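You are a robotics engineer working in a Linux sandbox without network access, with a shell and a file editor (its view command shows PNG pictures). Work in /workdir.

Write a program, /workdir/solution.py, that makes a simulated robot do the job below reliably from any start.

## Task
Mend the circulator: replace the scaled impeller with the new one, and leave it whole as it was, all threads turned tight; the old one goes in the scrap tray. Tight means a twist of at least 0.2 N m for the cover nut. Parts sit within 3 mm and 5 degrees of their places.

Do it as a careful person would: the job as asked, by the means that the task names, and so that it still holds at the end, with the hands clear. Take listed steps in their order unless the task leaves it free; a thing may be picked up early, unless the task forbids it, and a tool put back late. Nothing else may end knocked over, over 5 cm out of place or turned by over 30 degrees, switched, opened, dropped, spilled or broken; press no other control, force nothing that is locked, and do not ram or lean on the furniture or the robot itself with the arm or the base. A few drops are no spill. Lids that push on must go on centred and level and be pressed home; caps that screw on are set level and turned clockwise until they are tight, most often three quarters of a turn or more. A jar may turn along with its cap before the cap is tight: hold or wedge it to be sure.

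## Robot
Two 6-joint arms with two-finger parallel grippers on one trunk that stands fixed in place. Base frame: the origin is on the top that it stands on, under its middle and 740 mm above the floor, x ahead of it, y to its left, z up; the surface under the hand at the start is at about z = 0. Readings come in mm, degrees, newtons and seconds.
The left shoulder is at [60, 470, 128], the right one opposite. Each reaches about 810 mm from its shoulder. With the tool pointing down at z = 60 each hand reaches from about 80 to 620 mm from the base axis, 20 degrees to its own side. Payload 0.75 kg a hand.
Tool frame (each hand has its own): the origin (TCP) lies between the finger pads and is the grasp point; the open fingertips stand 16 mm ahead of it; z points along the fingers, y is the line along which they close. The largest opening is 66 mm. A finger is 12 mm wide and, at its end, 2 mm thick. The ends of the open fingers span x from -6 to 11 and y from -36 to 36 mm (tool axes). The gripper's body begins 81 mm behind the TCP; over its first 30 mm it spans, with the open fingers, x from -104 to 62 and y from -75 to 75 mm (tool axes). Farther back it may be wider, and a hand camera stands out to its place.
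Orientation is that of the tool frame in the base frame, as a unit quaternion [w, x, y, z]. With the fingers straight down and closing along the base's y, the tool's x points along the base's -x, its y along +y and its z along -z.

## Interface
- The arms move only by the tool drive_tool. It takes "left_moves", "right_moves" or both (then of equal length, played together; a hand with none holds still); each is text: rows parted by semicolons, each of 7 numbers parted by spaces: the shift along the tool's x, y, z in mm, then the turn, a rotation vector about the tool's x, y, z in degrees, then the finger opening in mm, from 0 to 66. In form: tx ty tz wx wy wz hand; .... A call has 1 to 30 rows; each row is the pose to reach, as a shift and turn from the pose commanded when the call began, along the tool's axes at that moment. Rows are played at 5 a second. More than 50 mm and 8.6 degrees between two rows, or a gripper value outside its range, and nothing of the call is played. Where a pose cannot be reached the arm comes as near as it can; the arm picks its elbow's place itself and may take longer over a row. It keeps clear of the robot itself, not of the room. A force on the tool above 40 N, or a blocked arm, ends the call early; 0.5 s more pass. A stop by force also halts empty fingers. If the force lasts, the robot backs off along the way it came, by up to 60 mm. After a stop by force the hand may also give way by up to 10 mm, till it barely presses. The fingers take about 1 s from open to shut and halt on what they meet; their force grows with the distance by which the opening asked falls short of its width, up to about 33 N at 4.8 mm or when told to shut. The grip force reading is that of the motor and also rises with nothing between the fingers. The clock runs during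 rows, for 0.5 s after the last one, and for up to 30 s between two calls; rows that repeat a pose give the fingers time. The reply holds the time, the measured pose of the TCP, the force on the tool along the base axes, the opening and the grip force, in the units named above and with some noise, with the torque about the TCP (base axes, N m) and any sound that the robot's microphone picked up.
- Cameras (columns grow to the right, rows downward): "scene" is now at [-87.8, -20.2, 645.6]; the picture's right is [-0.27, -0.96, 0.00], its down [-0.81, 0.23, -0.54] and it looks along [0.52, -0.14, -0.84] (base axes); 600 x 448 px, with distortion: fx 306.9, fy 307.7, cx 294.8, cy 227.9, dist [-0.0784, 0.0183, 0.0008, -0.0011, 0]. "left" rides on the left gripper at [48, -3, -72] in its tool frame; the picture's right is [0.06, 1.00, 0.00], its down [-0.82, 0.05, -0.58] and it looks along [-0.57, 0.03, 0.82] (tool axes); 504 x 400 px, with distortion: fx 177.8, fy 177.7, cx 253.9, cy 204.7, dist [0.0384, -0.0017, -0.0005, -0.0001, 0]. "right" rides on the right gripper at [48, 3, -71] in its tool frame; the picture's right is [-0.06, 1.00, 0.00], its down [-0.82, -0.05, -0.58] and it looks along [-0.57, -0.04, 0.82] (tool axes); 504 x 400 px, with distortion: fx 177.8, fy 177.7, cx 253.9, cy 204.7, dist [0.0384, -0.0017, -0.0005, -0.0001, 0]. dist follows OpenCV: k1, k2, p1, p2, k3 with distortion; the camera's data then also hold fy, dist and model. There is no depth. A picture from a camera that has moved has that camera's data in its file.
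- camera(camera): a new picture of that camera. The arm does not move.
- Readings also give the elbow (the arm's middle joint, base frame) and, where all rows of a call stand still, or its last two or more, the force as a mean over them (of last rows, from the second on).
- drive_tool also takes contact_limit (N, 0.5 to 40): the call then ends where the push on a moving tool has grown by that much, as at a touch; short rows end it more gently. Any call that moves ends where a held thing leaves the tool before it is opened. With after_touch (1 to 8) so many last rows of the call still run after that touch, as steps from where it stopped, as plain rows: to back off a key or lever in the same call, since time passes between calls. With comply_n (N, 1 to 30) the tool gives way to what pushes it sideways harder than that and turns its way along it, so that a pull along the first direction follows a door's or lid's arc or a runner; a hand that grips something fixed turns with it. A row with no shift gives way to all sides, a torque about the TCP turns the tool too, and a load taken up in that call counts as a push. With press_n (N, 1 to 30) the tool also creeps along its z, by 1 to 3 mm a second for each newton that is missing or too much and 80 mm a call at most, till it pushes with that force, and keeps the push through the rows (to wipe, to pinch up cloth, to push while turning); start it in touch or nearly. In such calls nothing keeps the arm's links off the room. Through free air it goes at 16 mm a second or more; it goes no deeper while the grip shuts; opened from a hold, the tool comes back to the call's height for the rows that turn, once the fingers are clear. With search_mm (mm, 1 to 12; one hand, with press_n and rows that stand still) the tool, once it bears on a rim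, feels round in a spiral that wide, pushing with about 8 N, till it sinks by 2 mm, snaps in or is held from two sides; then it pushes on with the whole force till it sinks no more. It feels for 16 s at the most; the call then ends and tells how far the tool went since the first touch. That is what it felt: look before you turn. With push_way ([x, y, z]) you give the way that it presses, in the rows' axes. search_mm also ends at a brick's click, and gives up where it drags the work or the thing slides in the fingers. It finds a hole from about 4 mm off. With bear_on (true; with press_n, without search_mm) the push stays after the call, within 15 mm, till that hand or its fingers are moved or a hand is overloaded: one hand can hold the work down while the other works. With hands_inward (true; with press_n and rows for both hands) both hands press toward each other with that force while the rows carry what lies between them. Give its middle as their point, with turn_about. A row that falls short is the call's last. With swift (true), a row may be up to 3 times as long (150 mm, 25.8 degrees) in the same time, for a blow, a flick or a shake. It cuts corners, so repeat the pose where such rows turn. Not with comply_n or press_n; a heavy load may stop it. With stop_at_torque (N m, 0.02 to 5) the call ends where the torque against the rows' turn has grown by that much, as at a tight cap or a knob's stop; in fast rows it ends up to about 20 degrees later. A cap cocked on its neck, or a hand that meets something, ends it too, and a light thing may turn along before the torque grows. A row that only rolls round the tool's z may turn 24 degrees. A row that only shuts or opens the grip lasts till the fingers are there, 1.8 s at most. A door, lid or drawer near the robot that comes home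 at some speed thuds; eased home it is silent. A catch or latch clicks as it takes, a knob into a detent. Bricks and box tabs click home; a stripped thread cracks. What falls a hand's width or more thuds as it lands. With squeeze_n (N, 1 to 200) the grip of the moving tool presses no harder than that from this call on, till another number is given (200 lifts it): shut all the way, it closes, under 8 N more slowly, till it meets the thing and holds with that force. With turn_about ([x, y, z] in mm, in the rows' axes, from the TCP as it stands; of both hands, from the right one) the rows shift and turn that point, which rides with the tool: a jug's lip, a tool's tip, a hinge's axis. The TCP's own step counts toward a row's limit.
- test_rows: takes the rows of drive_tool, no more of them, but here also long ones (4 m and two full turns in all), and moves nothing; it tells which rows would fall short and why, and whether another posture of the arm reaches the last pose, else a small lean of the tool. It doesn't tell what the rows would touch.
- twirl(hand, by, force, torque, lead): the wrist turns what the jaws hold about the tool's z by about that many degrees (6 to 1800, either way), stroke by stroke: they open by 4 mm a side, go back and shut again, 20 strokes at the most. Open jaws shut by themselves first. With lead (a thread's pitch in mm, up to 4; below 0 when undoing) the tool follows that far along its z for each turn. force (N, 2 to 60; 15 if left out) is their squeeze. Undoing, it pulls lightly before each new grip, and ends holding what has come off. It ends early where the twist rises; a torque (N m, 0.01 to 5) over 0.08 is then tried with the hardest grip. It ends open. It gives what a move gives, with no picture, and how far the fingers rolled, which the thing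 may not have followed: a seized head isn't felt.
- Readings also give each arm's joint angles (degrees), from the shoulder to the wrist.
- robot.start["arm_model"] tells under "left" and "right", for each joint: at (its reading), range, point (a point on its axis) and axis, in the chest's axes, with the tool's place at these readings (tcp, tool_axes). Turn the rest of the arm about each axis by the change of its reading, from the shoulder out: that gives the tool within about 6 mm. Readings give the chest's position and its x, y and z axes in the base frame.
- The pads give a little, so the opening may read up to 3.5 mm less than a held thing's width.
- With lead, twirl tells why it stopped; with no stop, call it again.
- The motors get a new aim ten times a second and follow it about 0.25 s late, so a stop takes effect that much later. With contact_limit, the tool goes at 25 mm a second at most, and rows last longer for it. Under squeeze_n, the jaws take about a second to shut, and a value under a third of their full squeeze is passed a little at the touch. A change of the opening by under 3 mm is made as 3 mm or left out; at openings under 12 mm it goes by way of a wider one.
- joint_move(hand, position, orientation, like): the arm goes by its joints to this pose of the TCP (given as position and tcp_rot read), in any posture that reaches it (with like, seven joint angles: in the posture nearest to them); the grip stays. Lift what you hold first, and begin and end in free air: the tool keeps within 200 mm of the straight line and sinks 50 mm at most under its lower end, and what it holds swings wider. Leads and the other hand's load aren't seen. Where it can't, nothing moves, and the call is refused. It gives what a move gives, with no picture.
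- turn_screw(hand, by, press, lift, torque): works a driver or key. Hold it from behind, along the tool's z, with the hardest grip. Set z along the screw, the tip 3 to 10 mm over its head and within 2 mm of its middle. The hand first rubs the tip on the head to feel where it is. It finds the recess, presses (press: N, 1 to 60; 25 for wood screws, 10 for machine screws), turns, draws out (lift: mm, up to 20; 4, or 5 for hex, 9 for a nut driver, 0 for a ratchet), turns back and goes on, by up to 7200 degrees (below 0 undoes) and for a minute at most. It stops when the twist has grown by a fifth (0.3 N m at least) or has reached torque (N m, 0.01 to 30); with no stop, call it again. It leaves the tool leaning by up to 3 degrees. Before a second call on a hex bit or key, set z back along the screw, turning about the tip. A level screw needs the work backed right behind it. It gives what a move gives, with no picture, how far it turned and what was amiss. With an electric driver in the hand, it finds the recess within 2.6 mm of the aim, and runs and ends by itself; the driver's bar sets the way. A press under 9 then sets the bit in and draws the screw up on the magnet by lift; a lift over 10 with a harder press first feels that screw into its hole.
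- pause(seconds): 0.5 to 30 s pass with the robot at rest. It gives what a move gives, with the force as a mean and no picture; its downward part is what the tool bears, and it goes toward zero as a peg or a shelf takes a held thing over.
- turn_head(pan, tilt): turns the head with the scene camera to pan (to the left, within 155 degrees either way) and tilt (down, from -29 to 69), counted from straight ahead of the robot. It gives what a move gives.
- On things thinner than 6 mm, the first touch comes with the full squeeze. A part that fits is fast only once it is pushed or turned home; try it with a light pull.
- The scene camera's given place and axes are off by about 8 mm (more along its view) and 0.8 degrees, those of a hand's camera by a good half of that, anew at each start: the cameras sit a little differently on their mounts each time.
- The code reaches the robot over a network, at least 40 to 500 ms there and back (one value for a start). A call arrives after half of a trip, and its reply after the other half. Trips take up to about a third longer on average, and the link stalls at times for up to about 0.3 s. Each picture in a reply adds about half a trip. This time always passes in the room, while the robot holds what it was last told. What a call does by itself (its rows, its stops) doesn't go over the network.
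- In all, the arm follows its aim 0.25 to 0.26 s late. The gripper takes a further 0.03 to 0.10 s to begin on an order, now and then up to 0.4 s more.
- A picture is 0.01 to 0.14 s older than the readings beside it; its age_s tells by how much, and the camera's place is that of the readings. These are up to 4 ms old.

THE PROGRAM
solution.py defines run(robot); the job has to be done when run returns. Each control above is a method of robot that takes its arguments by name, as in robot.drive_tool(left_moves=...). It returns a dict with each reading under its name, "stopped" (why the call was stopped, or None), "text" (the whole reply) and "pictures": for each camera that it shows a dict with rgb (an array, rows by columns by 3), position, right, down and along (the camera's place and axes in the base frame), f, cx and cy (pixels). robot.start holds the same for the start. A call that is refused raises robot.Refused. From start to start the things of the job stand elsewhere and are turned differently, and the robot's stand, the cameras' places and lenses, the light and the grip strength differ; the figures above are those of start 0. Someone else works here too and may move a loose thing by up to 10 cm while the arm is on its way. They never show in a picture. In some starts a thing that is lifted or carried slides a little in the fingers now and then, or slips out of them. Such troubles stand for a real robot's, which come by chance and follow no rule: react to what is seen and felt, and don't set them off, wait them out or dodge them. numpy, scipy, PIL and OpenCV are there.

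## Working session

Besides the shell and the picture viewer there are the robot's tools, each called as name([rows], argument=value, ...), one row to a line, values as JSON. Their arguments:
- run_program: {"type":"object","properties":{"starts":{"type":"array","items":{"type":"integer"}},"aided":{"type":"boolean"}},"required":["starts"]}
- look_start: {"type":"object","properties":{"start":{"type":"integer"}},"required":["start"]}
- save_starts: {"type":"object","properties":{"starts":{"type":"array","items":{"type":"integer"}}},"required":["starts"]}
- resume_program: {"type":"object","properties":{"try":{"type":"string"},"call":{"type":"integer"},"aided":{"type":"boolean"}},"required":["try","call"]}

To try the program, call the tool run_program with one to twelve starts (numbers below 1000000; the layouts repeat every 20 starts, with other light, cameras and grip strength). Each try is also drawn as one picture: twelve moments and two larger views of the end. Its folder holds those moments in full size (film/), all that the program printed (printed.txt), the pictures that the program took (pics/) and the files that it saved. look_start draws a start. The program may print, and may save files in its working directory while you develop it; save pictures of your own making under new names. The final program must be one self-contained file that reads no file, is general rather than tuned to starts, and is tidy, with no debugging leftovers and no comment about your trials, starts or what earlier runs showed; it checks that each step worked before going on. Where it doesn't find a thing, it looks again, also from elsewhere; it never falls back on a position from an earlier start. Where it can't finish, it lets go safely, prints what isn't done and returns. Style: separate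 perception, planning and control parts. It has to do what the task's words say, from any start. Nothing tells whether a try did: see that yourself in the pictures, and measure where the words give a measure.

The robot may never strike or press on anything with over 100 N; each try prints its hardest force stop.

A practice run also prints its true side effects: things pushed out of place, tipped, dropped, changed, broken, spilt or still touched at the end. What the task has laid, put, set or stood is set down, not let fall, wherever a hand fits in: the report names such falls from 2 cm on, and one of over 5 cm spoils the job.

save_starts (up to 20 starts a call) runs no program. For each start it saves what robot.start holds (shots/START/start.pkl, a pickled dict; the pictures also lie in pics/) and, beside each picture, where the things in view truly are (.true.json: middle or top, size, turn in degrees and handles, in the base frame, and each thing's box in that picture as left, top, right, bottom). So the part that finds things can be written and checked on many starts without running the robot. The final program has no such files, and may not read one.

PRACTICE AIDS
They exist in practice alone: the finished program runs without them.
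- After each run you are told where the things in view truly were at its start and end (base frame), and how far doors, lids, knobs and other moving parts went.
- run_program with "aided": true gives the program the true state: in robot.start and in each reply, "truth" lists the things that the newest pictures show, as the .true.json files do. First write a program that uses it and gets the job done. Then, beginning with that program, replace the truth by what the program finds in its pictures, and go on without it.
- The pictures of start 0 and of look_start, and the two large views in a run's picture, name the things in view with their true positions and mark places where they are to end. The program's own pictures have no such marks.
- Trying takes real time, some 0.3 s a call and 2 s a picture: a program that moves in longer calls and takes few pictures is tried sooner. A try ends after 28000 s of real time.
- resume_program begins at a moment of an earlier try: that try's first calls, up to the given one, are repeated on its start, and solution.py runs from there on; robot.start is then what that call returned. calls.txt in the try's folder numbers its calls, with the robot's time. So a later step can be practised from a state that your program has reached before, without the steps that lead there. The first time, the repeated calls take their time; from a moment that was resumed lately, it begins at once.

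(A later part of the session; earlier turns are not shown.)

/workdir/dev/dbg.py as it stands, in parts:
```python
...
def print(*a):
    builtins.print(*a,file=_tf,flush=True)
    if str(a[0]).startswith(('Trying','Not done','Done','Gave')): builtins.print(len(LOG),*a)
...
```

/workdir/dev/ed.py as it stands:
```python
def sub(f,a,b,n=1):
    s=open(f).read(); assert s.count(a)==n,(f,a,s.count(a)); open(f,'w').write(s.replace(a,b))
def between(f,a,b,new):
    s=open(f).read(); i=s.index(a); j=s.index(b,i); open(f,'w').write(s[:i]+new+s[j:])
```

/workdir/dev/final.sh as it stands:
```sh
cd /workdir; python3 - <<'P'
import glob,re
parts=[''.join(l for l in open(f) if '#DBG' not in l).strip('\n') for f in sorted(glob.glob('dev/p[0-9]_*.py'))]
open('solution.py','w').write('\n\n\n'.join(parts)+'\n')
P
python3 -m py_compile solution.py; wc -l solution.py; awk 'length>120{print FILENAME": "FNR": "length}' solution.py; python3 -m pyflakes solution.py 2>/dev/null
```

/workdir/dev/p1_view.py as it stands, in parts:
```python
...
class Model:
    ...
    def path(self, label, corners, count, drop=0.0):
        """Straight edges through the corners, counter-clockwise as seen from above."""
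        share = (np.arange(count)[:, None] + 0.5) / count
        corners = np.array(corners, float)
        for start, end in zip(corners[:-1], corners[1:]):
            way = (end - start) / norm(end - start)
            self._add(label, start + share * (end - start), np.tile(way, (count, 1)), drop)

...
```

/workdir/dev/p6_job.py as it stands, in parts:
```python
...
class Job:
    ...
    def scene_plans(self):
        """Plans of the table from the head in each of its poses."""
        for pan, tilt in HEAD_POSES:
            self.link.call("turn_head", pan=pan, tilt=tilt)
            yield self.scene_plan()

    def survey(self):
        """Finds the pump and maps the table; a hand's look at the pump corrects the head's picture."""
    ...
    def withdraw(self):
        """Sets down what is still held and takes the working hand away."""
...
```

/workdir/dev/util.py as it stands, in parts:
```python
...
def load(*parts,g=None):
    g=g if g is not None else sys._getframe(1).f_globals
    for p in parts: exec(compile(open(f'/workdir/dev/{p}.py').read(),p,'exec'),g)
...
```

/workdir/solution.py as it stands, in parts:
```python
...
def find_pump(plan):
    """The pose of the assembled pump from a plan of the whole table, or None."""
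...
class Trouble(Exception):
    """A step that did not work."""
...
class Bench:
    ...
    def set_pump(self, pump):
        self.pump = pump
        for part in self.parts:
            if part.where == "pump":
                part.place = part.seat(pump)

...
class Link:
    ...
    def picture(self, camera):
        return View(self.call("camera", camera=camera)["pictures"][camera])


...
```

View /workdir/runs/016_start52308/film.png

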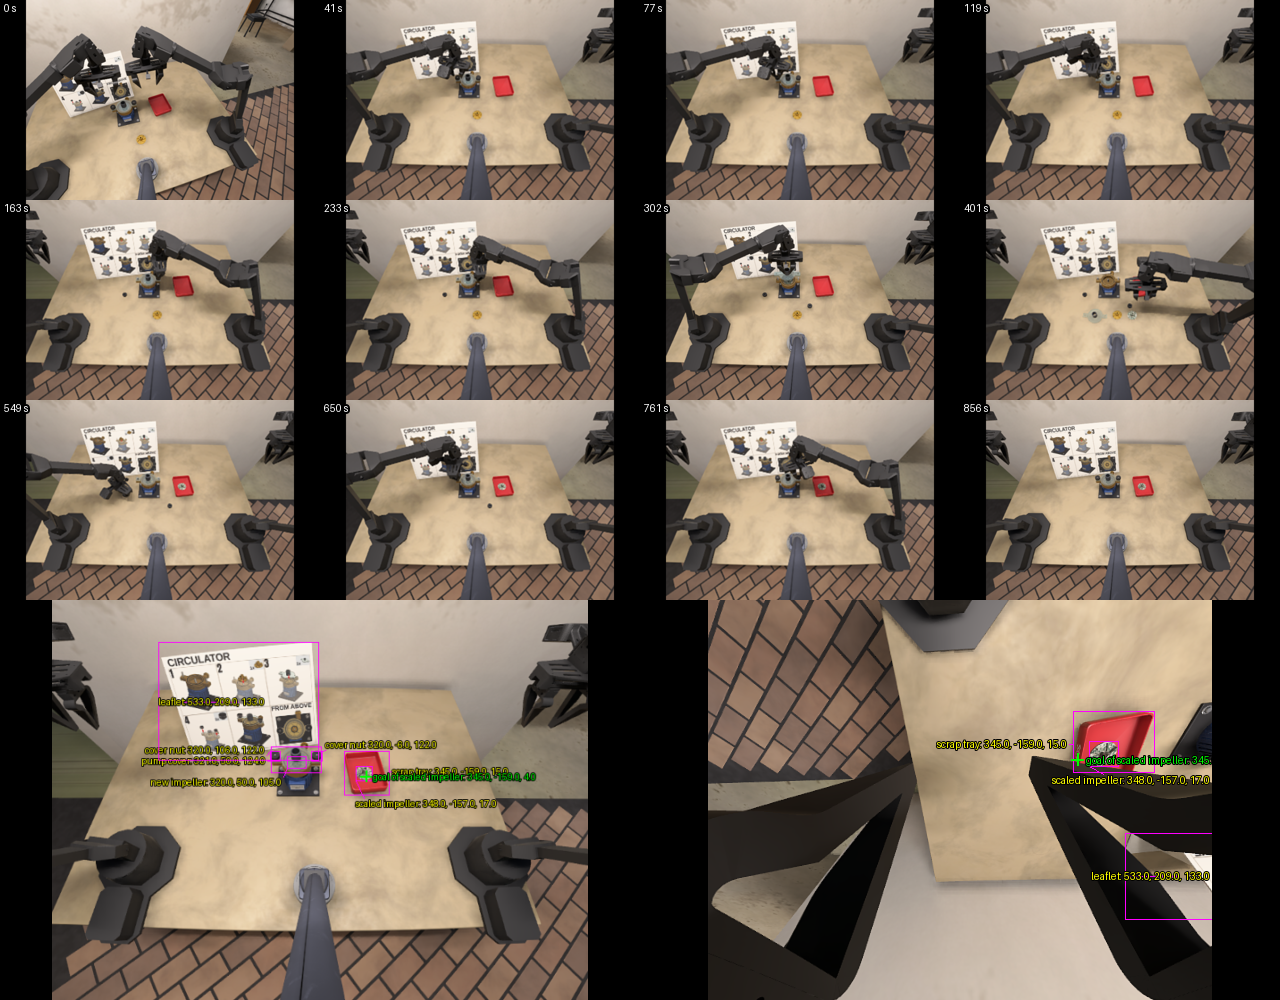

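```bash
cd /workdir/dev && python3 - <<'P'
from ed import *
between('p6_job.py','    def survey(self):','        self.bench.set_pump(pump)\n','''    def survey(self):
        """Takes stock of the table, from another pose of the head where that fails."""
        for plan in self.scene_plans():
            try:
                return self.take_stock(plan)
            except Trouble as trouble:
                print(f"Trying again: {trouble}.")
                self.withdraw()
        raise Trouble("the circulator was not found")

    def take_stock(self, plan):
        """Finds the pump and maps the table; a hand's look at the pump corrects the head's picture."""
        pump = find_pump(plan)
        if pump is None:
            raise Trouble("the head does not see the circulator")
''')
P
cd .. && sh dev/final.sh && diff dev/solution_v1.py solution.py
```

```text
1725 solution.py
```

run_program(starts=[52919])

```text
start 52919: the program ran to its end; ended at 1083 s after 552 calls; force stops 0; side effects: none; picture: runs/018_start52919/film.png
truly, at the start (base frame, mm): new impeller middle [140.0, 68.0, 13.0], turned 162.0 degrees; pump cover middle [270.0, 100.0, 124.0], turned -90.0 degrees; cover nut middle [270.0, 156.0, 122.0], turned -90.0 degrees; cover nut middle [270.0, 44.0, 122.0], turned -90.0 degrees; scaled impeller middle [270.0, 100.0, 105.0], turned -90.0 degrees; scrap tray top [224.0, -167.0, 4.0], turned -71.0 degrees; scrap tray middle [224.0, -167.0, 15.0], turned -71.0 degrees; leaflet middle [472.0, 220.0, 133.0], turned -87.0 degrees
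truly, at the end (base frame, mm): new impeller middle [270.0, 100.0, 105.0], turned -11.0 degrees; pump cover middle [269.0, 100.0, 124.0], turned -90.0 degrees; cover nut middle [270.0, 156.0, 122.0], turned -53.0 degrees; cover nut middle [270.0, 44.0, 122.0], turned -71.0 degrees; scaled impeller middle [224.0, -166.0, 17.0], turned -44.0 degrees; scrap tray top [225.0, -166.0, 4.0], turned -71.0 degrees; leaflet middle [472.0, 220.0, 133.0], turned -87.0 degrees; scrap tray middle [225.0, -166.0, 15.0], turned -71.0 degrees
Trying again: the scaled impeller is not seen standing under the fingers.
Done: the new impeller is in, the nuts are tight and the old impeller is in the scrap tray.
```

```bash
cd /workdir && python3 - <<'P'
import glob,json,os
for f in sorted(glob.glob('runs/018_start52919/pics/*.json')):
    j=json.load(open(f)); 
    if 'position' in j: print(os.path.basename(f)[:-5],[round(x) for x in j['position']],end='; ')
P
```

```text
000_left [224, 226, 410]; 000_right [233, -62, 361]; 000_scene [-96, 15, 637]; 003_left [204, 438, 412]; 007_right [200, -441, 410]; 009_scene [-91, 0, 640]; 012_left [241, 127, 272]; 017_left [316, 140, 232]; 089_scene [-91, 0, 640]; 091_left [222, 190, 119]; 105_left [221, 193, 119]; 110_left [317, 24, 236]; 174_scene [-91, 0, 640]; 176_left [176, 18, 114]; 191_left [174, 17, 116]; 194_left [220, 87, 235]; 214_scene [-91, 0, 640]; 216_left [52, 188, 130]; 232_left [52, 188, 137]; 235_left [216, 91, 216]; 248_scene [-91, 0, 640]; 250_left [55, -67, 120]; 264_left [49, -70, 126]; 267_right [192, 18, 272]; 271_right [54, -76, 266]; 273_right [57, -64, 142]; 282_right [20, -66, 263]; 285_right [88, -13, 273]; 288_right [114, 35, 142]; 301_right [170, -165, 230]; 303_right [176, -172, 135]; 318_right [178, -171, 134]; 320_right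 [176, -172, 228]; 325_left [88, 60, 266]; 327_left [185, 59, 140]; 338_left [217, 91, 234]; 341_left [221, 91, 221]; 362_left [220, 93, 219]; 365_left [52, 188, 268]; 367_left [52, 184, 145]; 379_left [216, 92, 256]; 381_left [220, 90, 251]; 404_left [218, 89, 242]; 408_left [170, 235, 269]; 410_left [217, 191, 127]; 420_left [220, 150, 238]; 423_left [220, 148, 229]; 495_left [260, 104, 231]; 498_left [133, -39, 270]; 500_left [176, 12, 127]; 515_left [223, 30, 232]; 519_left [220, 33, 230]; 600_left [243, -4, 231]; 
```

View /workdir/runs/018_start52919/film.png

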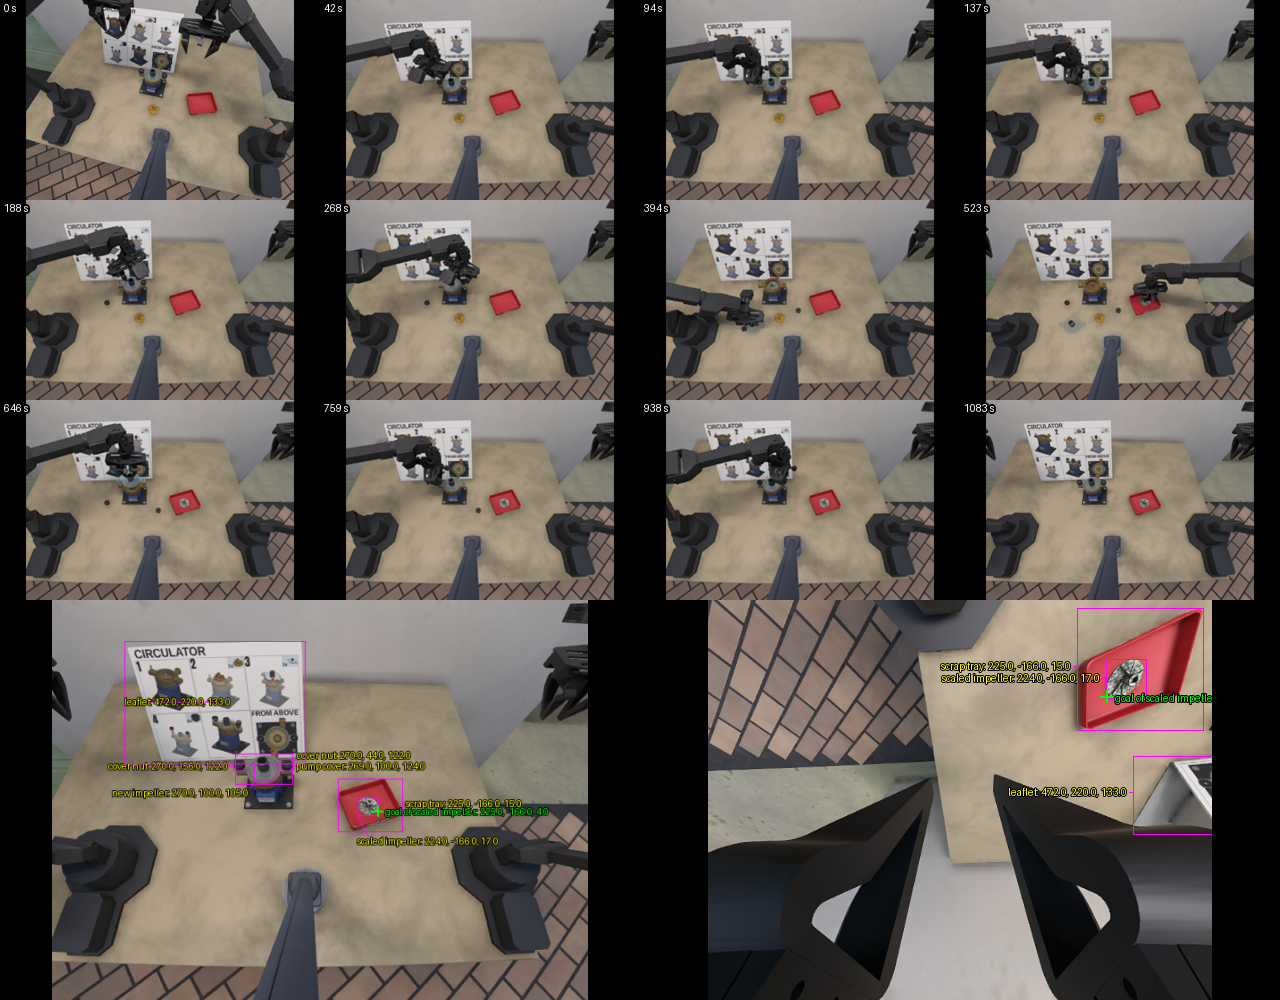

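```bash
cd /workdir && python3 - <<'P'
import cv2,numpy as np
d='runs/018_start52919/pics/'
ims=[cv2.resize(cv2.imread(d+f'{n}.png'),(378,300)) for n in ('264_left','271_right','273_right','282_right','285_right','288_right')]
cv2.imwrite('tmp/m.png',np.vstack([np.hstack(ims[:3]),np.hstack(ims[3:])]))
P
```

```text
(no output)
```

View /workdir/tmp/m.png

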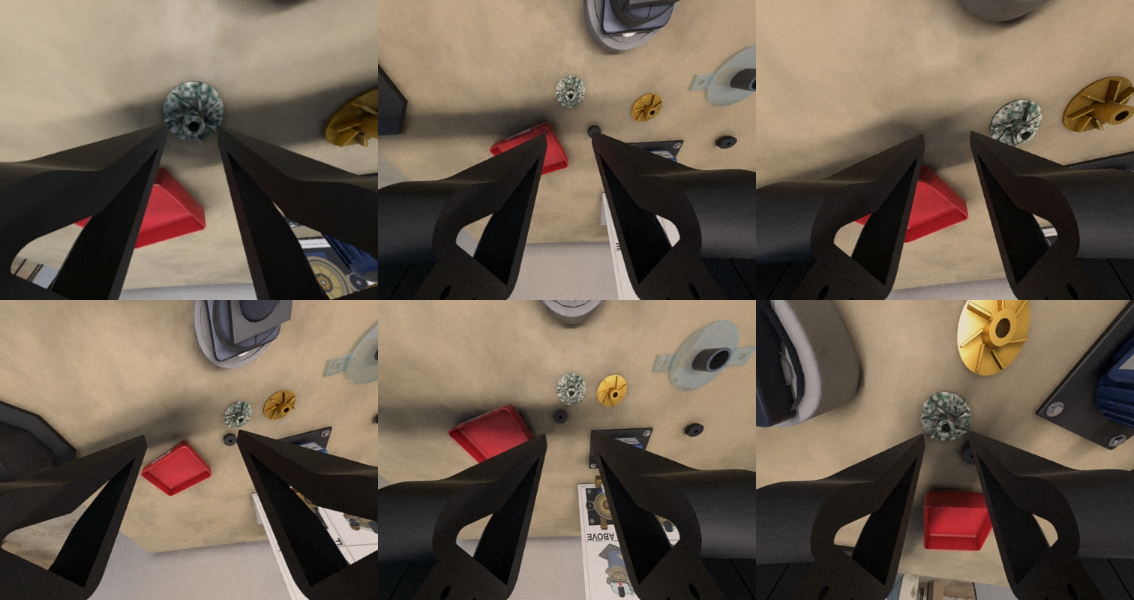

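```bash
cd /workdir && cp solution.py dev/solution_v2.py && diff dev/solution_v1.py solution.py | head -120
```

```text
620,621c620,623
< def fit_pump(view, prior, others=(), wide=False):
<     """The pump's pose in the camera's frame, searched near the prior or widely round it."""
---
> def fit_pump(view, prior, parts, others, wide=False):
>     """The pump's pose in the camera's frame, searched near the prior or widely round it. It is partly
>     hidden by `parts`, with poses in its own frame, and by `others`, with poses in the camera's."""
>     others = [*others, *((model, prior @ place) for model, place in parts)]
628a631,647
> def shows_pump(fit):
>     return fit.score > 0.62 and fit.count > 120
> 
> 
> def search_pump(view, prior, parts, others, radius):
>     """Wide fits from ever farther round the prior, up to a radius, until one is clearly right."""
>     offsets, best = ring(0, 60, step=30), Fit(prior)
>     for x, y in sorted(offsets[np.hypot(*offsets.T) <= radius], key=norm):
>         found = Fit(prior @ pose((x, y, 0)))
>         for wide in (True, True, False):
>             found = max(found, fit_pump(view, found.T, parts, others, wide), key=lambda fit: fit.score)
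>         best = max(best, found, key=lambda fit: fit.score * shows_pump(fit))
>         if best.score > 0.75:
>             break
>     return best
> 
> 
1224c1243
<         """Finds the pump and maps the table; a hand's look at the pump corrects the head's picture."""
---
>         """Takes stock of the table, from another pose of the head where that fails."""
1226,1230c1245,1256
<             pump = find_pump(plan)
<             if pump is not None:
<                 break
<         else:
<             raise Trouble("the circulator was not found")
---
>             try:
>                 return self.take_stock(plan)
>             except Trouble as trouble:
>                 print(f"Trying again: {trouble}.")
>                 self.withdraw()
>         raise Trouble("the circulator was not found")
> 
>     def take_stock(self, plan):
>         """Finds the pump and maps the table; a hand's look at the pump corrects the head's picture."""
>         pump = find_pump(plan)
>         if pump is None:
>             raise Trouble("the head does not see the circulator")
1293,1294c1319,1322
<         view, back = view or hand.view(), inverse(hand.camera)
<         others = [(part.kind.model, back @ part.place) for part in self.bench.parts if part.where == "pump"]
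---
>         """Learns where a hand truly is from the pump in its picture, and tells whether that worked."""
>         view, pump = view or hand.view(), self.bench.pump
>         prior, load = inverse(hand.camera) @ pump, []
>         parts = [(part.kind.model, inverse(pump) @ part.place) for part in self.bench.parts if part.where == "pump"]
1297,1303c1325,1331
<             others.append((hand.load.kind.model, hand.mount @ hand.hold))
<         for wide in (False, True)[not hand.placed:]:
<             fit = fit_pump(view, back @ self.bench.pump, others, wide)
<             if fit.score > 0.62 and fit.count > 120:
<                 hand.learn(self.bench.pump @ inverse(fit.T) @ hand.mount)
<                 return True
<         return False
---
>             load = [(hand.load.kind.model, hand.mount @ hand.hold)]
>         fit = fit_pump(view, prior, parts, load) if hand.placed else Fit(prior)
>         if not shows_pump(fit):
>             fit = search_pump(view, prior, parts, load, 0 if hand.placed else 60)
>         if shows_pump(fit):
>             hand.learn(pump @ inverse(fit.T) @ hand.mount)
>         return shows_pump(fit)
```

run_program(starts=[73019,73100,73202,73304,73406,73508,73610,73712,73814,73916])

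```text
start 73019: the program ran to its end; ended at 992 s after 551 calls; force stops 1, the hardest at 40 N; side effects: none; picture: runs/019_start73019/film.png
truly, at the start (base frame, mm): new impeller middle [140.0, 68.0, 13.0], turned 162.0 degrees; pump cover middle [270.0, 100.0, 124.0], turned -90.0 degrees; cover nut middle [270.0, 156.0, 122.0], turned -90.0 degrees; cover nut middle [270.0, 44.0, 122.0], turned -90.0 degrees; scaled impeller middle [270.0, 100.0, 105.0], turned -90.0 degrees; scrap tray top [224.0, -167.0, 4.0], turned -71.0 degrees; leaflet middle [472.0, 220.0, 133.0], turned -87.0 degrees; scrap tray middle [224.0, -167.0, 15.0], turned -71.0 degrees
truly, at the end (base frame, mm): new impeller middle [270.0, 101.0, 105.0], turned -10.0 degrees; pump cover middle [271.0, 99.0, 124.0], turned -90.0 degrees; cover nut middle [270.0, 156.0, 122.0], turned -53.0 degrees; cover nut middle [270.0, 44.0, 122.0], turned -108.0 degrees; scaled impeller middle [224.0, -166.0, 17.0], turned -83.0 degrees; scrap tray top [224.0, -166.0, 4.0], turned -71.0 degrees; leaflet middle [472.0, 220.0, 133.0], turned -87.0 degrees; scrap tray middle [224.0, -166.0, 15.0], turned -71.0 degrees
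Trying again: the left arm was stopped: stopped in row 5 (left hand): the force on the tool passed its limit at 40 N (the readings are from after the stop); the commanded pose is now the measured one.
Trying again: the cover is not seen standing under the fingers.
Done: the new impeller is in, the nuts are tight and the old impeller is in the scrap tray.

start 73100: the program ran to its end; ended at 779 s after 522 calls; force stops 0; side effects: none; picture: runs/019_start73100/film.png
truly, at the start (base frame, mm): new impeller middle [194.0, -33.0, 13.0], turned 66.0 degrees; pump cover middle [270.0, 100.0, 124.0], turned -90.0 degrees; cover nut middle [270.0, 156.0, 122.0], turned -90.0 degrees; cover nut middle [270.0, 44.0, 122.0], turned -90.0 degrees; scaled impeller middle [270.0, 100.0, 105.0], turned -90.0 degrees; scrap tray top [267.0, -172.0, 4.0], turned 152.0 degrees; scrap tray middle [267.0, -172.0, 15.0], turned 152.0 degrees; leaflet middle [592.0, 248.0, 133.0], turned -96.0 degrees
truly, at the end (base frame, mm): new impeller middle [270.0, 100.0, 105.0], turned 158.0 degrees; pump cover middle [269.0, 100.0, 124.0], turned -90.0 degrees; cover nut middle [270.0, 156.0, 122.0], turned -134.0 degrees; cover nut middle [270.0, 44.0, 122.0], turned 162.0 degrees; scaled impeller middle [268.0, -174.0, 17.0], turned -44.0 degrees; scrap tray top [267.0, -172.0, 4.0], turned 152.0 degrees; scrap tray middle [267.0, -172.0, 15.0], turned 152.0 degrees
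Trying again: the cover is not seen standing under the fingers.
Done: the new impeller is in, the nuts are tight and the old impeller is in the scrap tray.

start 73202: the program ran to its end; ended at 1060 s after 553 calls; force stops 0; side effects: none; picture: runs/019_start73202/film.png
truly, at the start (base frame, mm): new impeller middle [246.0, -48.0, 13.0], turned -39.0 degrees; pump cover middle [120.0, -50.0, 124.0], turned -90.0 degrees; cover nut middle [120.0, 6.0, 122.0], turned -90.0 degrees; cover nut middle [120.0, -106.0, 122.0], turned -90.0 degrees; scaled impeller middle [120.0, -50.0, 105.0], turned -90.0 degrees; scrap tray top [220.0, -300.0, 4.0], turned -90.0 degrees; leaflet middle [380.0, 229.0, 133.0], turned -98.0 degrees; scrap tray middle [220.0, -300.0, 15.0], turned -90.0 degrees
truly, at the end (base frame, mm): new impeller middle [120.0, -50.0, 105.0], turned -21.0 degrees; pump cover middle [121.0, -49.0, 124.0], turned -90.0 degrees; cover nut middle [120.0, 6.0, 122.0], turned -147.0 degrees; cover nut middle [120.0, -106.0, 122.0], turned 12.0 degrees; scaled impeller middle [222.0, -304.0, 17.0], turned -91.0 degrees; scrap tray top [220.0, -300.0, 4.0], turned -90.0 degrees; scrap tray middle [220.0, -300.0, 15.0], turned -90.0 degrees; leaflet middle [380.0, 229.0, 133.0], turned -98.0 degrees
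Done: the new impeller is in, the nuts are tight and the old impeller is in the scrap tray.

start 73304: the program ran to its end; ended at 976 s after 564 calls; force stops 0; side effects: none; picture: runs/019_start73304/film.png
truly, at the start (base frame, mm): new impeller middle [116.0, -159.0, 13.0], turned -154.0 degrees; pump cover middle [270.0, 100.0, 124.0], turned -90.0 degrees; cover nut middle [270.0, 156.0, 122.0], turned -90.0 degrees; cover nut middle [270.0, 44.0, 122.0], turned -90.0 degrees; scaled impeller middle [270.0, 100.0, 105.0], turned -90.0 degrees; scrap tray top [338.0, -56.0, 4.0], turned -88.0 degrees; scrap tray middle [338.0, -56.0, 15.0], turned -88.0 degrees; leaflet middle [559.0, 289.0, 133.0], turned -90.0 degrees
truly, at the end (base frame, mm): new impeller middle [270.0, 100.0, 105.0], turned -159.0 degrees; pump cover middle [270.0, 99.0, 124.0], turned -90.0 degrees; cover nut middle [270.0, 156.0, 122.0], turned -40.0 degrees; cover nut middle [270.0, 44.0, 122.0], turned -44.0 degrees; scaled impeller middle [337.0, -56.0, 17.0], turned -94.0 degrees; scrap tray top [338.0, -56.0, 4.0], turned -88.0 degrees; leaflet middle [559.0, 289.0, 133.0], turned -90.0 degrees
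Done: the new impeller is in, the nuts are tight and the old impeller is in the scrap tray.

start 73406: the program ran to its end; ended at 748 s after 471 calls; force stops 0; side effects: none; picture: runs/019_start73406/film.png
truly, at the start (base frame, mm): new impeller middle [109.0, -136.0, 13.0], turned -122.0 degrees; pump cover middle [220.0, 0.0, 124.0], turned -90.0 degrees; cover nut middle [220.0, 56.0, 122.0], turned -90.0 degrees; cover nut middle [220.0, -56.0, 122.0], turned -90.0 degrees; scaled impeller middle [220.0, 0.0, 105.0], turned -90.0 degrees; scrap tray top [320.0, -250.0, 4.0], turned -90.0 degrees; scrap tray middle [320.0, -250.0, 15.0], turned -90.0 degrees; leaflet middle [461.0, 102.0, 133.0], turned -103.0 degrees
truly, at the end (base frame, mm): new impeller middle [220.0, 0.0, 105.0], turned -123.0 degrees; pump cover middle [221.0, 1.0, 124.0], turned -90.0 degrees; cover nut middle [220.0, 56.0, 122.0], turned -39.0 degrees; cover nut middle [220.0, -56.0, 122.0], turned 177.0 degrees; scaled impeller middle [322.0, -248.0, 17.0], turned -86.0 degrees; scrap tray top [320.0, -250.0, 4.0], turned -90.0 degrees; scrap tray middle [320.0, -250.0, 15.0], turned -90.0 degrees
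Done: the new impeller is in, the nuts are tight and the old impeller is in the scrap tray.

start 73508: the program ran to its end; ended at 877 s after 521 calls; force stops 0; side effects: none; picture: runs/019_start73508/film.png
truly, at the start (base frame, mm): new impeller middle [157.0, 0.0, 13.0], turned -151.0 degrees; pump cover middle [320.0, 50.0, 124.0], turned -90.0 degrees; cover nut middle [320.0, 106.0, 122.0], turned -90.0 degrees; cover nut middle [320.0, -6.0, 122.0], turned -90.0 degrees; scaled impeller middle [320.0, 50.0, 105.0], turned -90.0 degrees; scrap tray top [345.0, -159.0, 4.0], turned 7.0 degrees; scrap tray middle [345.0, -159.0, 15.0], turned 7.0 degrees; leaflet middle [533.0, 208.0, 133.0], turned -82.0 degrees
truly, at the end (base frame, mm): new impeller middle [320.0, 50.0, 105.0], turned 140.0 degrees; pump cover middle [319.0, 50.0, 124.0], turned -90.0 degrees; cover nut middle [320.0, 106.0, 122.0], turned -56.0 degrees; cover nut middle [320.0, -6.0, 122.0], turned 163.0 degrees; scaled impeller middle [347.0, -156.0, 17.0], turned -163.0 degrees; scrap tray top [345.0, -159.0, 4.0], turned 7.0 degrees; scrap tray middle [345.0, -159.0, 15.0], turned 7.0 degrees; leaflet middle [533.0, 208.0, 133.0], turned -82.0 degrees
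Done: the new impeller is in, the nuts are tight and the old impeller is in the scrap tray.

start 73610: the program ran to its end; ended at 570 s after 389 calls; force stops 0; side effects: mend worn was dropped, not set down; picture: runs/019_start73610/film.png
truly, at the start (base frame, mm): new impeller middle [238.0, -224.0, 13.0], turned 73.0 degrees; pump cover middle [220.0, -100.0, 124.0], turned -90.0 degrees; cover nut middle [220.0, -44.0, 122.0], turned -90.0 degrees; cover nut middle [220.0, -156.0, 122.0], turned -90.0 degrees; scaled impeller middle [220.0, -100.0, 105.0], turned -90.0 degrees; scrap tray top [88.0, -233.0, 4.0], turned 5.0 degrees; scrap tray middle [88.0, -233.0, 15.0], turned 5.0 degrees
truly, at the end (base frame, mm): new impeller middle [238.0, -224.0, 13.0], turned 73.0 degrees; pump cover middle [415.0, -284.0, 18.0], turned -94.0 degrees; cover nut middle [159.0, 33.0, 8.0], turned -40.0 degrees; cover nut middle [281.0, -284.0, 8.0], turned -2.0 degrees; scaled impeller middle [41.0, -114.0, 15.0], turned 65.0 degrees; scrap tray top [77.0, -249.0, 4.0], turned 0.0 degrees; scrap tray middle [77.0, -249.0, 15.0], turned 0.0 degrees
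Trying again: the scaled impeller slipped out of the fingers.
Trying again: the scaled impeller is not seen standing under the fingers.
Trying again: the scaled impeller was not found.
Trying again: the scaled impeller was not found.
Trying again: the scaled impeller was not found.
Trying again: the scaled impeller was not found.
Trying again: the scaled impeller was not found.
Trying again: the scaled impeller was not found.
Gave up: the scaled impeller did not get to the tray.
Not done: bringing the scaled impeller to the tray.
Not done: bringing the new impeller to the pump.
Not done: bringing the cover to the pump.
Not done: bringing the cover nut to the pump.
Not done: bringing the cover nut to the pump.

start 73712: the program ran to its end; ended at 868 s after 582 calls; force stops 0; side effects: none; picture: runs/019_start73712/film.png
truly, at the start (base frame, mm): new impeller middle [147.0, -162.0, 13.0], turned 53.0 degrees; pump cover middle [320.0, 50.0, 124.0], turned -90.0 degrees; cover nut middle [320.0, 106.0, 122.0], turned -90.0 degrees; cover nut middle [320.0, -6.0, 122.0], turned -90.0 degrees; scaled impeller middle [320.0, 50.0, 105.0], turned -90.0 degrees; scrap tray top [390.0, -86.0, 4.0], turned 3.0 degrees; scrap tray middle [390.0, -86.0, 15.0], turned 3.0 degrees; leaflet middle [564.0, 219.0, 133.0], turned -92.0 degrees
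truly, at the end (base frame, mm): new impeller middle [320.0, 50.0, 105.0], turned 107.0 degrees; pump cover middle [319.0, 50.0, 124.0], turned -90.0 degrees; cover nut middle [320.0, 106.0, 122.0], turned -42.0 degrees; cover nut middle [320.0, -6.0, 122.0], turned -45.0 degrees; scaled impeller middle [391.0, -86.0, 17.0], turned -145.0 degrees; scrap tray top [390.0, -86.0, 4.0], turned 3.0 degrees
Trying again: the scaled impeller is not seen standing under the fingers.
Done: the new impeller is in, the nuts are tight and the old impeller is in the scrap tray.

start 73814: the program ran to its end; ended at 917 s after 551 calls; force stops 0; side effects: none; picture: runs/019_start73814/film.png
truly, at the start (base frame, mm): new impeller middle [300.0, 163.0, 13.0], turned -19.0 degrees; pump cover middle [170.0, 100.0, 124.0], turned -90.0 degrees; cover nut middle [170.0, 156.0, 122.0], turned -90.0 degrees; cover nut middle [170.0, 44.0, 122.0], turned -90.0 degrees; scaled impeller middle [170.0, 100.0, 105.0], turned -90.0 degrees; scrap tray top [270.0, -150.0, 4.0], turned -90.0 degrees; leaflet middle [490.0, 218.0, 133.0], turned -92.0 degrees; scrap tray middle [270.0, -150.0, 15.0], turned -90.0 degrees
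truly, at the end (base frame, mm): new impeller middle [170.0, 100.0, 105.0], turned -98.0 degrees; pump cover middle [169.0, 99.0, 124.0], turned -90.0 degrees; cover nut middle [170.0, 156.0, 122.0], turned -43.0 degrees; cover nut middle [170.0, 44.0, 122.0], turned -38.0 degrees; scaled impeller middle [269.0, -146.0, 17.0], turned 69.0 degrees; scrap tray top [270.0, -150.0, 4.0], turned -90.0 degrees; leaflet middle [490.0, 218.0, 133.0], turned -92.0 degrees; scrap tray middle [270.0, -150.0, 15.0], turned -90.0 degrees
Trying again: the scaled impeller is not seen standing under the fingers.
Done: the new impeller is in, the nuts are tight and the old impeller is in the scrap tray.

start 73916: the program ran to its end; ended at 858 s after 509 calls; force stops 0; side effects: none; picture: runs/019_start73916/film.png
truly, at the start (base frame, mm): new impeller middle [139.0, -230.0, 13.0], turned -55.0 degrees; pump cover middle [170.0, -100.0, 124.0], turned -90.0 degrees; cover nut middle [170.0, -44.0, 122.0], turned -90.0 degrees; cover nut middle [170.0, -156.0, 122.0], turned -90.0 degrees; scaled impeller middle [170.0, -100.0, 105.0], turned -90.0 degrees; scrap tray top [270.0, -350.0, 4.0], turned -90.0 degrees; scrap tray middle [270.0, -350.0, 15.0], turned -90.0 degrees; leaflet middle [401.0, 53.0, 133.0], turned -96.0 degrees
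truly, at the end (base frame, mm): new impeller middle [170.0, -100.0, 105.0], turned 20.0 degrees; pump cover middle [171.0, -99.0, 124.0], turned -90.0 degrees; cover nut middle [170.0, -44.0, 122.0], turned 71.0 degrees; cover nut middle [170.0, -156.0, 122.0], turned -179.0 degrees; scaled impeller middle [270.0, -347.0, 17.0], turned -87.0 degrees; scrap tray top [270.0, -350.0, 4.0], turned -90.0 degrees; scrap tray middle [270.0, -350.0, 15.0], turned -90.0 degrees
Done: the new impeller is in, the nuts are tight and the old impeller is in the scrap tray.
```

View /workdir/runs/019_start73610/film.png

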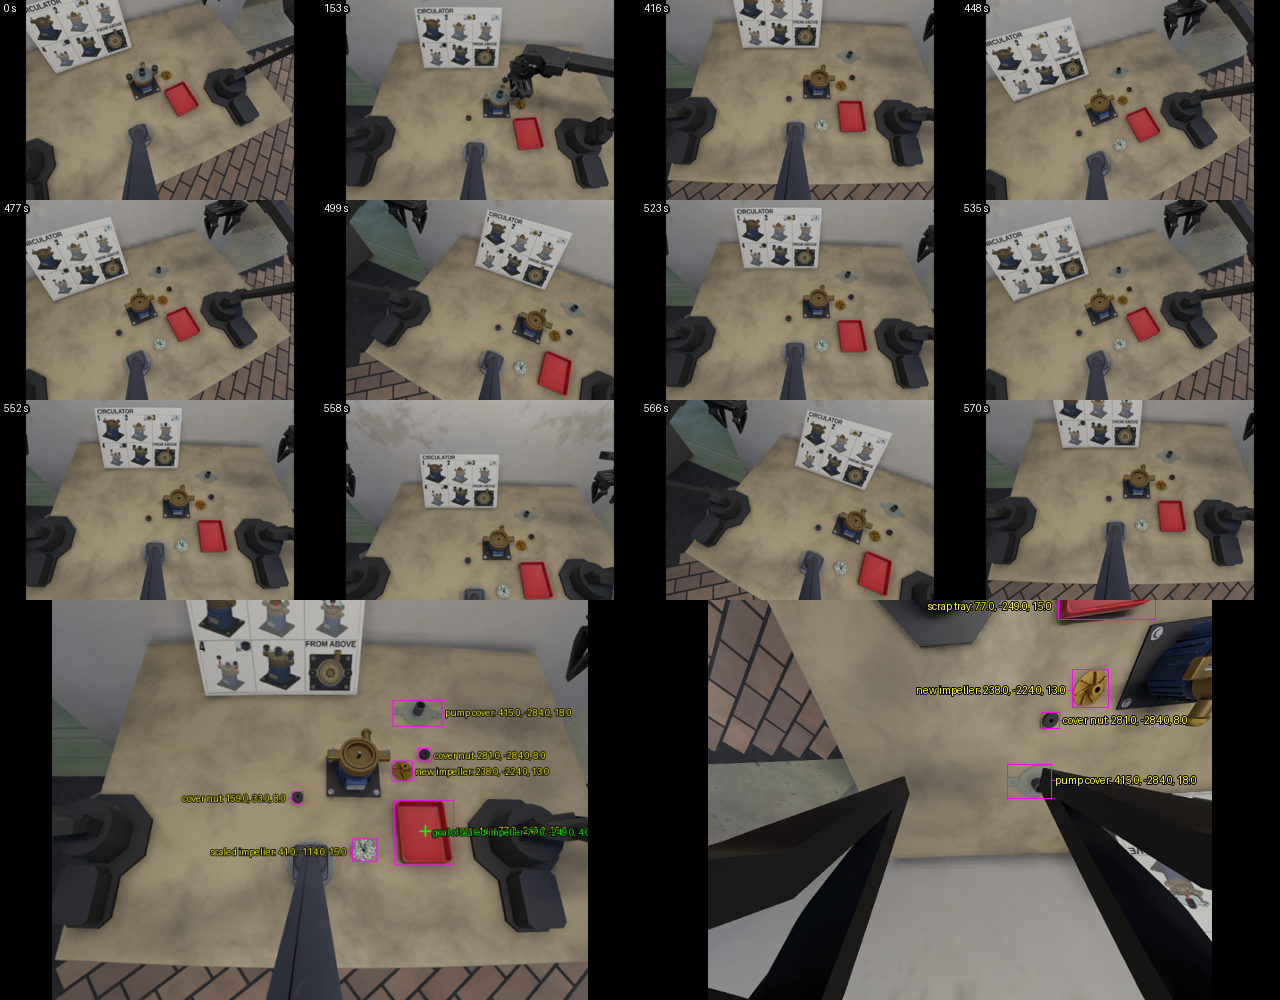

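```bash
cd /workdir && cat > dev/pl.py <<'P'
import glob,json,os,sys,cv2,numpy as np
run=sys.argv[1]; d=glob.glob(f'/workdir/runs/{run}')[0]+'/pics/'
if len(sys.argv)==2 or sys.argv[2].startswith('@'):
    lo=int(sys.argv[2][1:]) if len(sys.argv)>2 else 0
    for f in sorted(glob.glob(d+'*.json')):
        j=json.load(open(f)); n=os.path.basename(f)[:-5]
        if 'position' in j and int(n[:3])>=lo: print(n[:5],*([] if 'scene' in n else [round(x) for x in j['position']]),end='; ')
    print()
else:
    ims=[]
    for n in sys.argv[2:]:
        im=cv2.resize(cv2.imread(glob.glob(d+f'{int(n):03d}_*.png')[0]),(378,300)); cv2.putText(im,n,(5,290),0,0.6,(0,255,255),2); ims.append(im)
    while len(ims)%3: ims.append(ims[0]*0)
    cv2.imwrite('/workdir/tmp/m.png',np.vstack([np.hstack(ims[i:i+3]) for i in range(0,len(ims),3)]))
P
python3 dev/pl.py 019_start73610 @190
```

```text
191_r 175 -99 240; 208_s; 210_r 366 -278 134; 228_r 370 -277 137; 231_r 176 -97 219; 255_r 82 -147 270; 258_s; 260_s; 262_s; 264_s; 266_s; 268_s; 272_r 2 -84 268; 275_r 54 -66 136; 285_r -22 -71 267; 288_s; 290_s; 292_s; 294_s; 296_s; 298_s; 300_s; 302_s; 304_s; 306_s; 309_r -22 -73 268; 312_s; 314_s; 316_s; 318_s; 320_s; 322_s; 324_s; 326_s; 328_s; 330_s; 333_r -22 -73 269; 336_s; 338_s; 340_s; 342_s; 344_s; 346_s; 348_s; 350_s; 352_s; 354_s; 357_r -21 -73 268; 360_s; 362_s; 364_s; 366_s; 368_s; 370_s; 372_s; 374_s; 376_s; 378_s; 381_r -22 -72 269; 384_s; 386_s; 388_s; 390_s; 392_s; 394_s; 396_s; 398_s; 400_s; 402_s; 405_r -21 -73 267; 408_s; 410_s; 412_s; 414_s; 416_s; 418_s; 420_s; 422_s; 424_s; 426_s; 
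```

```bash
cd /workdir && python3 dev/pl.py 019_start73610 231 255 258 272 275 285; sed -n 205,262p runs/019_start73610/calls.txt | tr '\n' ';'
```

```text
205 337.5 s drive_tool;206 338.6 s drive_tool;207 339.6 s drive_tool;208 340.7 s drive_tool;209 341.8 s drive_tool;210 344.3 s drive_tool;211 345.6 s drive_tool;212 346.6 s drive_tool;213 348.1 s drive_tool;214 349.3 s drive_tool;215 350.6 s drive_tool;216 351.6 s drive_tool;217 352.7 s drive_tool;218 354.0 s drive_tool;219 354.2 s camera;220 357.8 s drive_tool;221 359.0 s turn_head;222 359.1 s camera;223 360.9 s turn_head;224 361.0 s camera;225 363.1 s turn_head;226 363.2 s camera;227 365.0 s turn_head;228 365.2 s camera;229 366.9 s turn_head;230 367.0 s camera;231 368.6 s turn_head;232 368.7 s camera;233 370.2 s turn_head;234 371.4 s drive_tool;235 375.3 s drive_tool;236 375.5 s camera;237 382.6 s drive_tool;238 384.9 s drive_tool;239 385.1 s camera;240 386.2 s drive_tool;241 387.7 s drive_tool;242 388.9 s drive_tool;243 390.2 s drive_tool;244 391.3 s drive_tool;245 392.4 s drive_tool;246 399.3 s drive_tool;247 402.1 s drive_tool;248 402.3 s camera;249 406.7 s drive_tool;250 407.9 s turn_head;251 408.0 s camera;252 409.8 s turn_head;253 409.9 s camera;254 411.9 s turn_head;255 412.1 s camera;256 413.8 s turn_head;257 414.0 s camera;258 415.7 s turn_head;259 415.9 s camera;260 417.4 s turn_head;261 417.6 s camera;262 419.3 s turn_head;
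```

View /workdir/tmp/m.png

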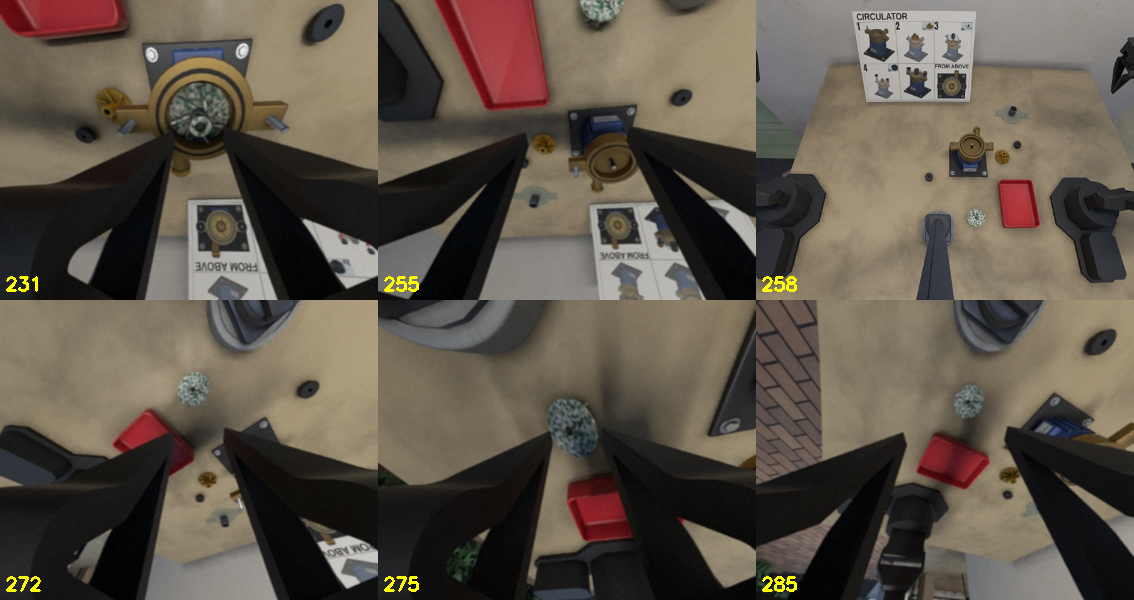

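```bash
cd /workdir && python3 dev/pl.py 019_start73019 @200;  python3 dev/pl.py 019_start73100 @200; python3 dev/pl.py 019_start73712 @200; python3 dev/pl.py 019_start73814 @200; grep -h "slipped" runs/01[1-4]*/printed.txt; cat dev/slides.py
```

```text
204_l 175 16 120; 208_l 221 91 239; 226_s; 228_l 54 189 133; 246_l 50 190 136; 249_l 216 95 217; 263_s; 265_l 54 -68 124; 281_l 51 -72 125; 284_r 192 15 273; 288_r 53 -77 271; 290_r 54 -69 142; 301_r 173 -177 229; 303_r 177 -174 136; 319_r 179 -174 134; 321_r 176 -172 232; 326_l 91 64 269; 328_l 186 61 142; 346_l 218 94 236; 348_l 220 92 220; 364_l 220 94 219; 367_l 53 194 270; 369_l 51 187 146; 377_l 11 190 263; 380_l -5 105 268; 382_l -6 98 146; 399_l 224 75 261; 402_l 225 70 238; 424_l 226 70 241; 427_l 169 237 270; 429_l 216 194 128; 440_l 219 153 240; 444_l 220 150 227; 514_l 266 106 232; 518_l 132 -37 270; 520_l 174 12 128; 533_l 221 31 232; 537_l 220 35 230; 598_l 264 -6 232; 
203_s; 205_l 57 142 141; 223_l 54 141 140; 226_l 221 107 223; 241_s; 243_l 73 -60 129; 260_l 68 -63 129; 263_r 191 17 275; 267_r 61 -60 268; 269_r 58 -59 139; 281_r 206 -163 224; 284_r 228 -201 131; 298_r 228 -202 130; 300_r 218 -168 224; 305_l 148 -27 274; 307_l 202 23 139; 317_l 225 103 233; 321_l 224 107 222; 345_l 226 105 222; 349_l 50 143 272; 351_l 54 144 150; 359_l 13 153 267; 362_l -9 198 274; 364_l -8 201 148; 376_l 223 111 263; 379_l 228 112 241; 399_l 228 109 247; 402_l 186 250 273; 404_l 272 222 128; 417_l 224 164 247; 419_l 225 161 231; 485_l 270 115 232; 488_l 85 38 275; 490_l 116 0 130; 503_l 226 46 245; 506_l 227 49 233; 566_l 265 3 232; 
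215_s; 217_l 104 88 140; 227_l 101 89 141; 231_l 276 52 223; 248_s; 250_l 103 -45 128; 264_l 101 -47 132; 267_r 244 -4 272; 270_r 92 -41 265; 273_r 91 -45 138; 281_r 49 -54 259; 284_r 12 -54 264; 286_r 13 -52 139; 297_r 343 -82 229; 299_r 384 -39 136; 315_r 383 -39 133; 317_r 342 -78 222; 320_r 96 -156 269; 322_r 96 -154 139; 332_s; 334_r 98 -46 124; 347_r 93 -44 127; 352_l 102 -45 274; 354_l 121 -6 142; 368_l 278 49 229; 372_l 276 52 227; 392_l 278 52 226; 395_l 96 78 269; 397_l 98 89 152; 409_l 276 49 262; 412_l 279 51 243; 438_l 279 50 246; 441_l 282 206 272; 443_l 305 165 132; 455_l 278 111 247; 458_l 275 107 231; 526_l 325 64 231; 529_l 167 -35 275; 531_l 240 -13 129; 546_l 282 -5 233; 548_l 275 -3 235; 628_l 301 -41 232; 
213_s; 215_l 201 328 132; 233_l 199 329 134; 236_l 120 97 213; 255_s; 257_l 312 -63 119; 272_l 312 -64 126; 275_r 111 39 273; 279_r 270 -11 273; 281_r 305 -52 140; 290_r 240 -3 261; 293_r 202 -30 265; 296_r 254 10 142; 309_r 216 -141 228; 311_r 217 -140 133; 327_r 219 -140 130; 329_r 218 -143 226; 334_l 248 158 266; 336_l 287 114 137; 347_l 122 93 232; 349_l 119 94 217; 371_l 120 92 216; 374_l 202 330 266; 377_l 201 333 142; 389_l 120 95 254; 392_l 118 94 234; 415_l 116 93 239; 418_l 106 249 265; 420_l 132 213 124; 434_l 119 153 234; 437_l 120 152 226; 510_l 141 113 228; 513_l 87 -44 266; 515_l 119 -22 125; 526_l 123 36 230; 529_l 116 39 225; 596_l 143 -3 228; 
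206 Trying again: the cover slipped out of the fingers.
240 Trying again: the scaled impeller slipped out of the fingers.
171 Trying again: the cover slipped out of the fingers.
249 Trying again: the scaled impeller slipped out of the fingers.
import sys,pickle,glob,numpy as np
np.set_printoptions(precision=1,suppress=True,linewidth=200)
for d in sorted(sum((glob.glob(f'/workdir/runs/{a}_*') for a in sys.argv[1:]),[])):
    L=pickle.load(open(d+'/log.pkl','rb')); prev=None; out=[]; pos={}
    for i,(n,k,r) in enumerate(L):
        side=next((x.split('_')[0] for x in k if x.endswith('_moves')),None)
        if not side: continue
        t=r.get('truth') or []; t=t['things'] if isinstance(t,dict) else t
        p=np.array(r[side+'_position']); w=r[side+'_width']
        shut=k[side+'_moves'].split(';')[-1].split()[-1]=='0.00'
        near=[x for x in t if 'centre' in x and x['name'] not in('scrap tray','leaflet') and np.linalg.norm(np.array(x['centre'][:2])-p[:2])<35 and -70<x['centre'][2]-p[2]<0]
        want={'cover nut':24.5,'pump cover':26,'new impeller':15,'scaled impeller':15}
        near=[x for x in near if abs(want[x['name']]-w)<3]
        if shut and near:
            x=min(near,key=lambda x:np.linalg.norm(np.array(x['centre'])-p)); rel=np.array(x['centre'])-p
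            if prev is not None and prev[0]==x['name'] and (abs(rel[2]-prev[1][2])>4 or abs(x.get('tilt',0)-prev[2])>4): out.append(f"{i} {x['name']} {prev[1]}->{rel} tilt {prev[2]}->{x.get('tilt')} at {p}")
            prev=(x['name'],rel,x.get('tilt',0))
        else:
            if shut and prev is not None and w<8: out.append(f'{i} {prev[0]} EMPTY at {p}')
            prev=None
    print(d.split('/')[-1],*out,sep='\n    ')
```

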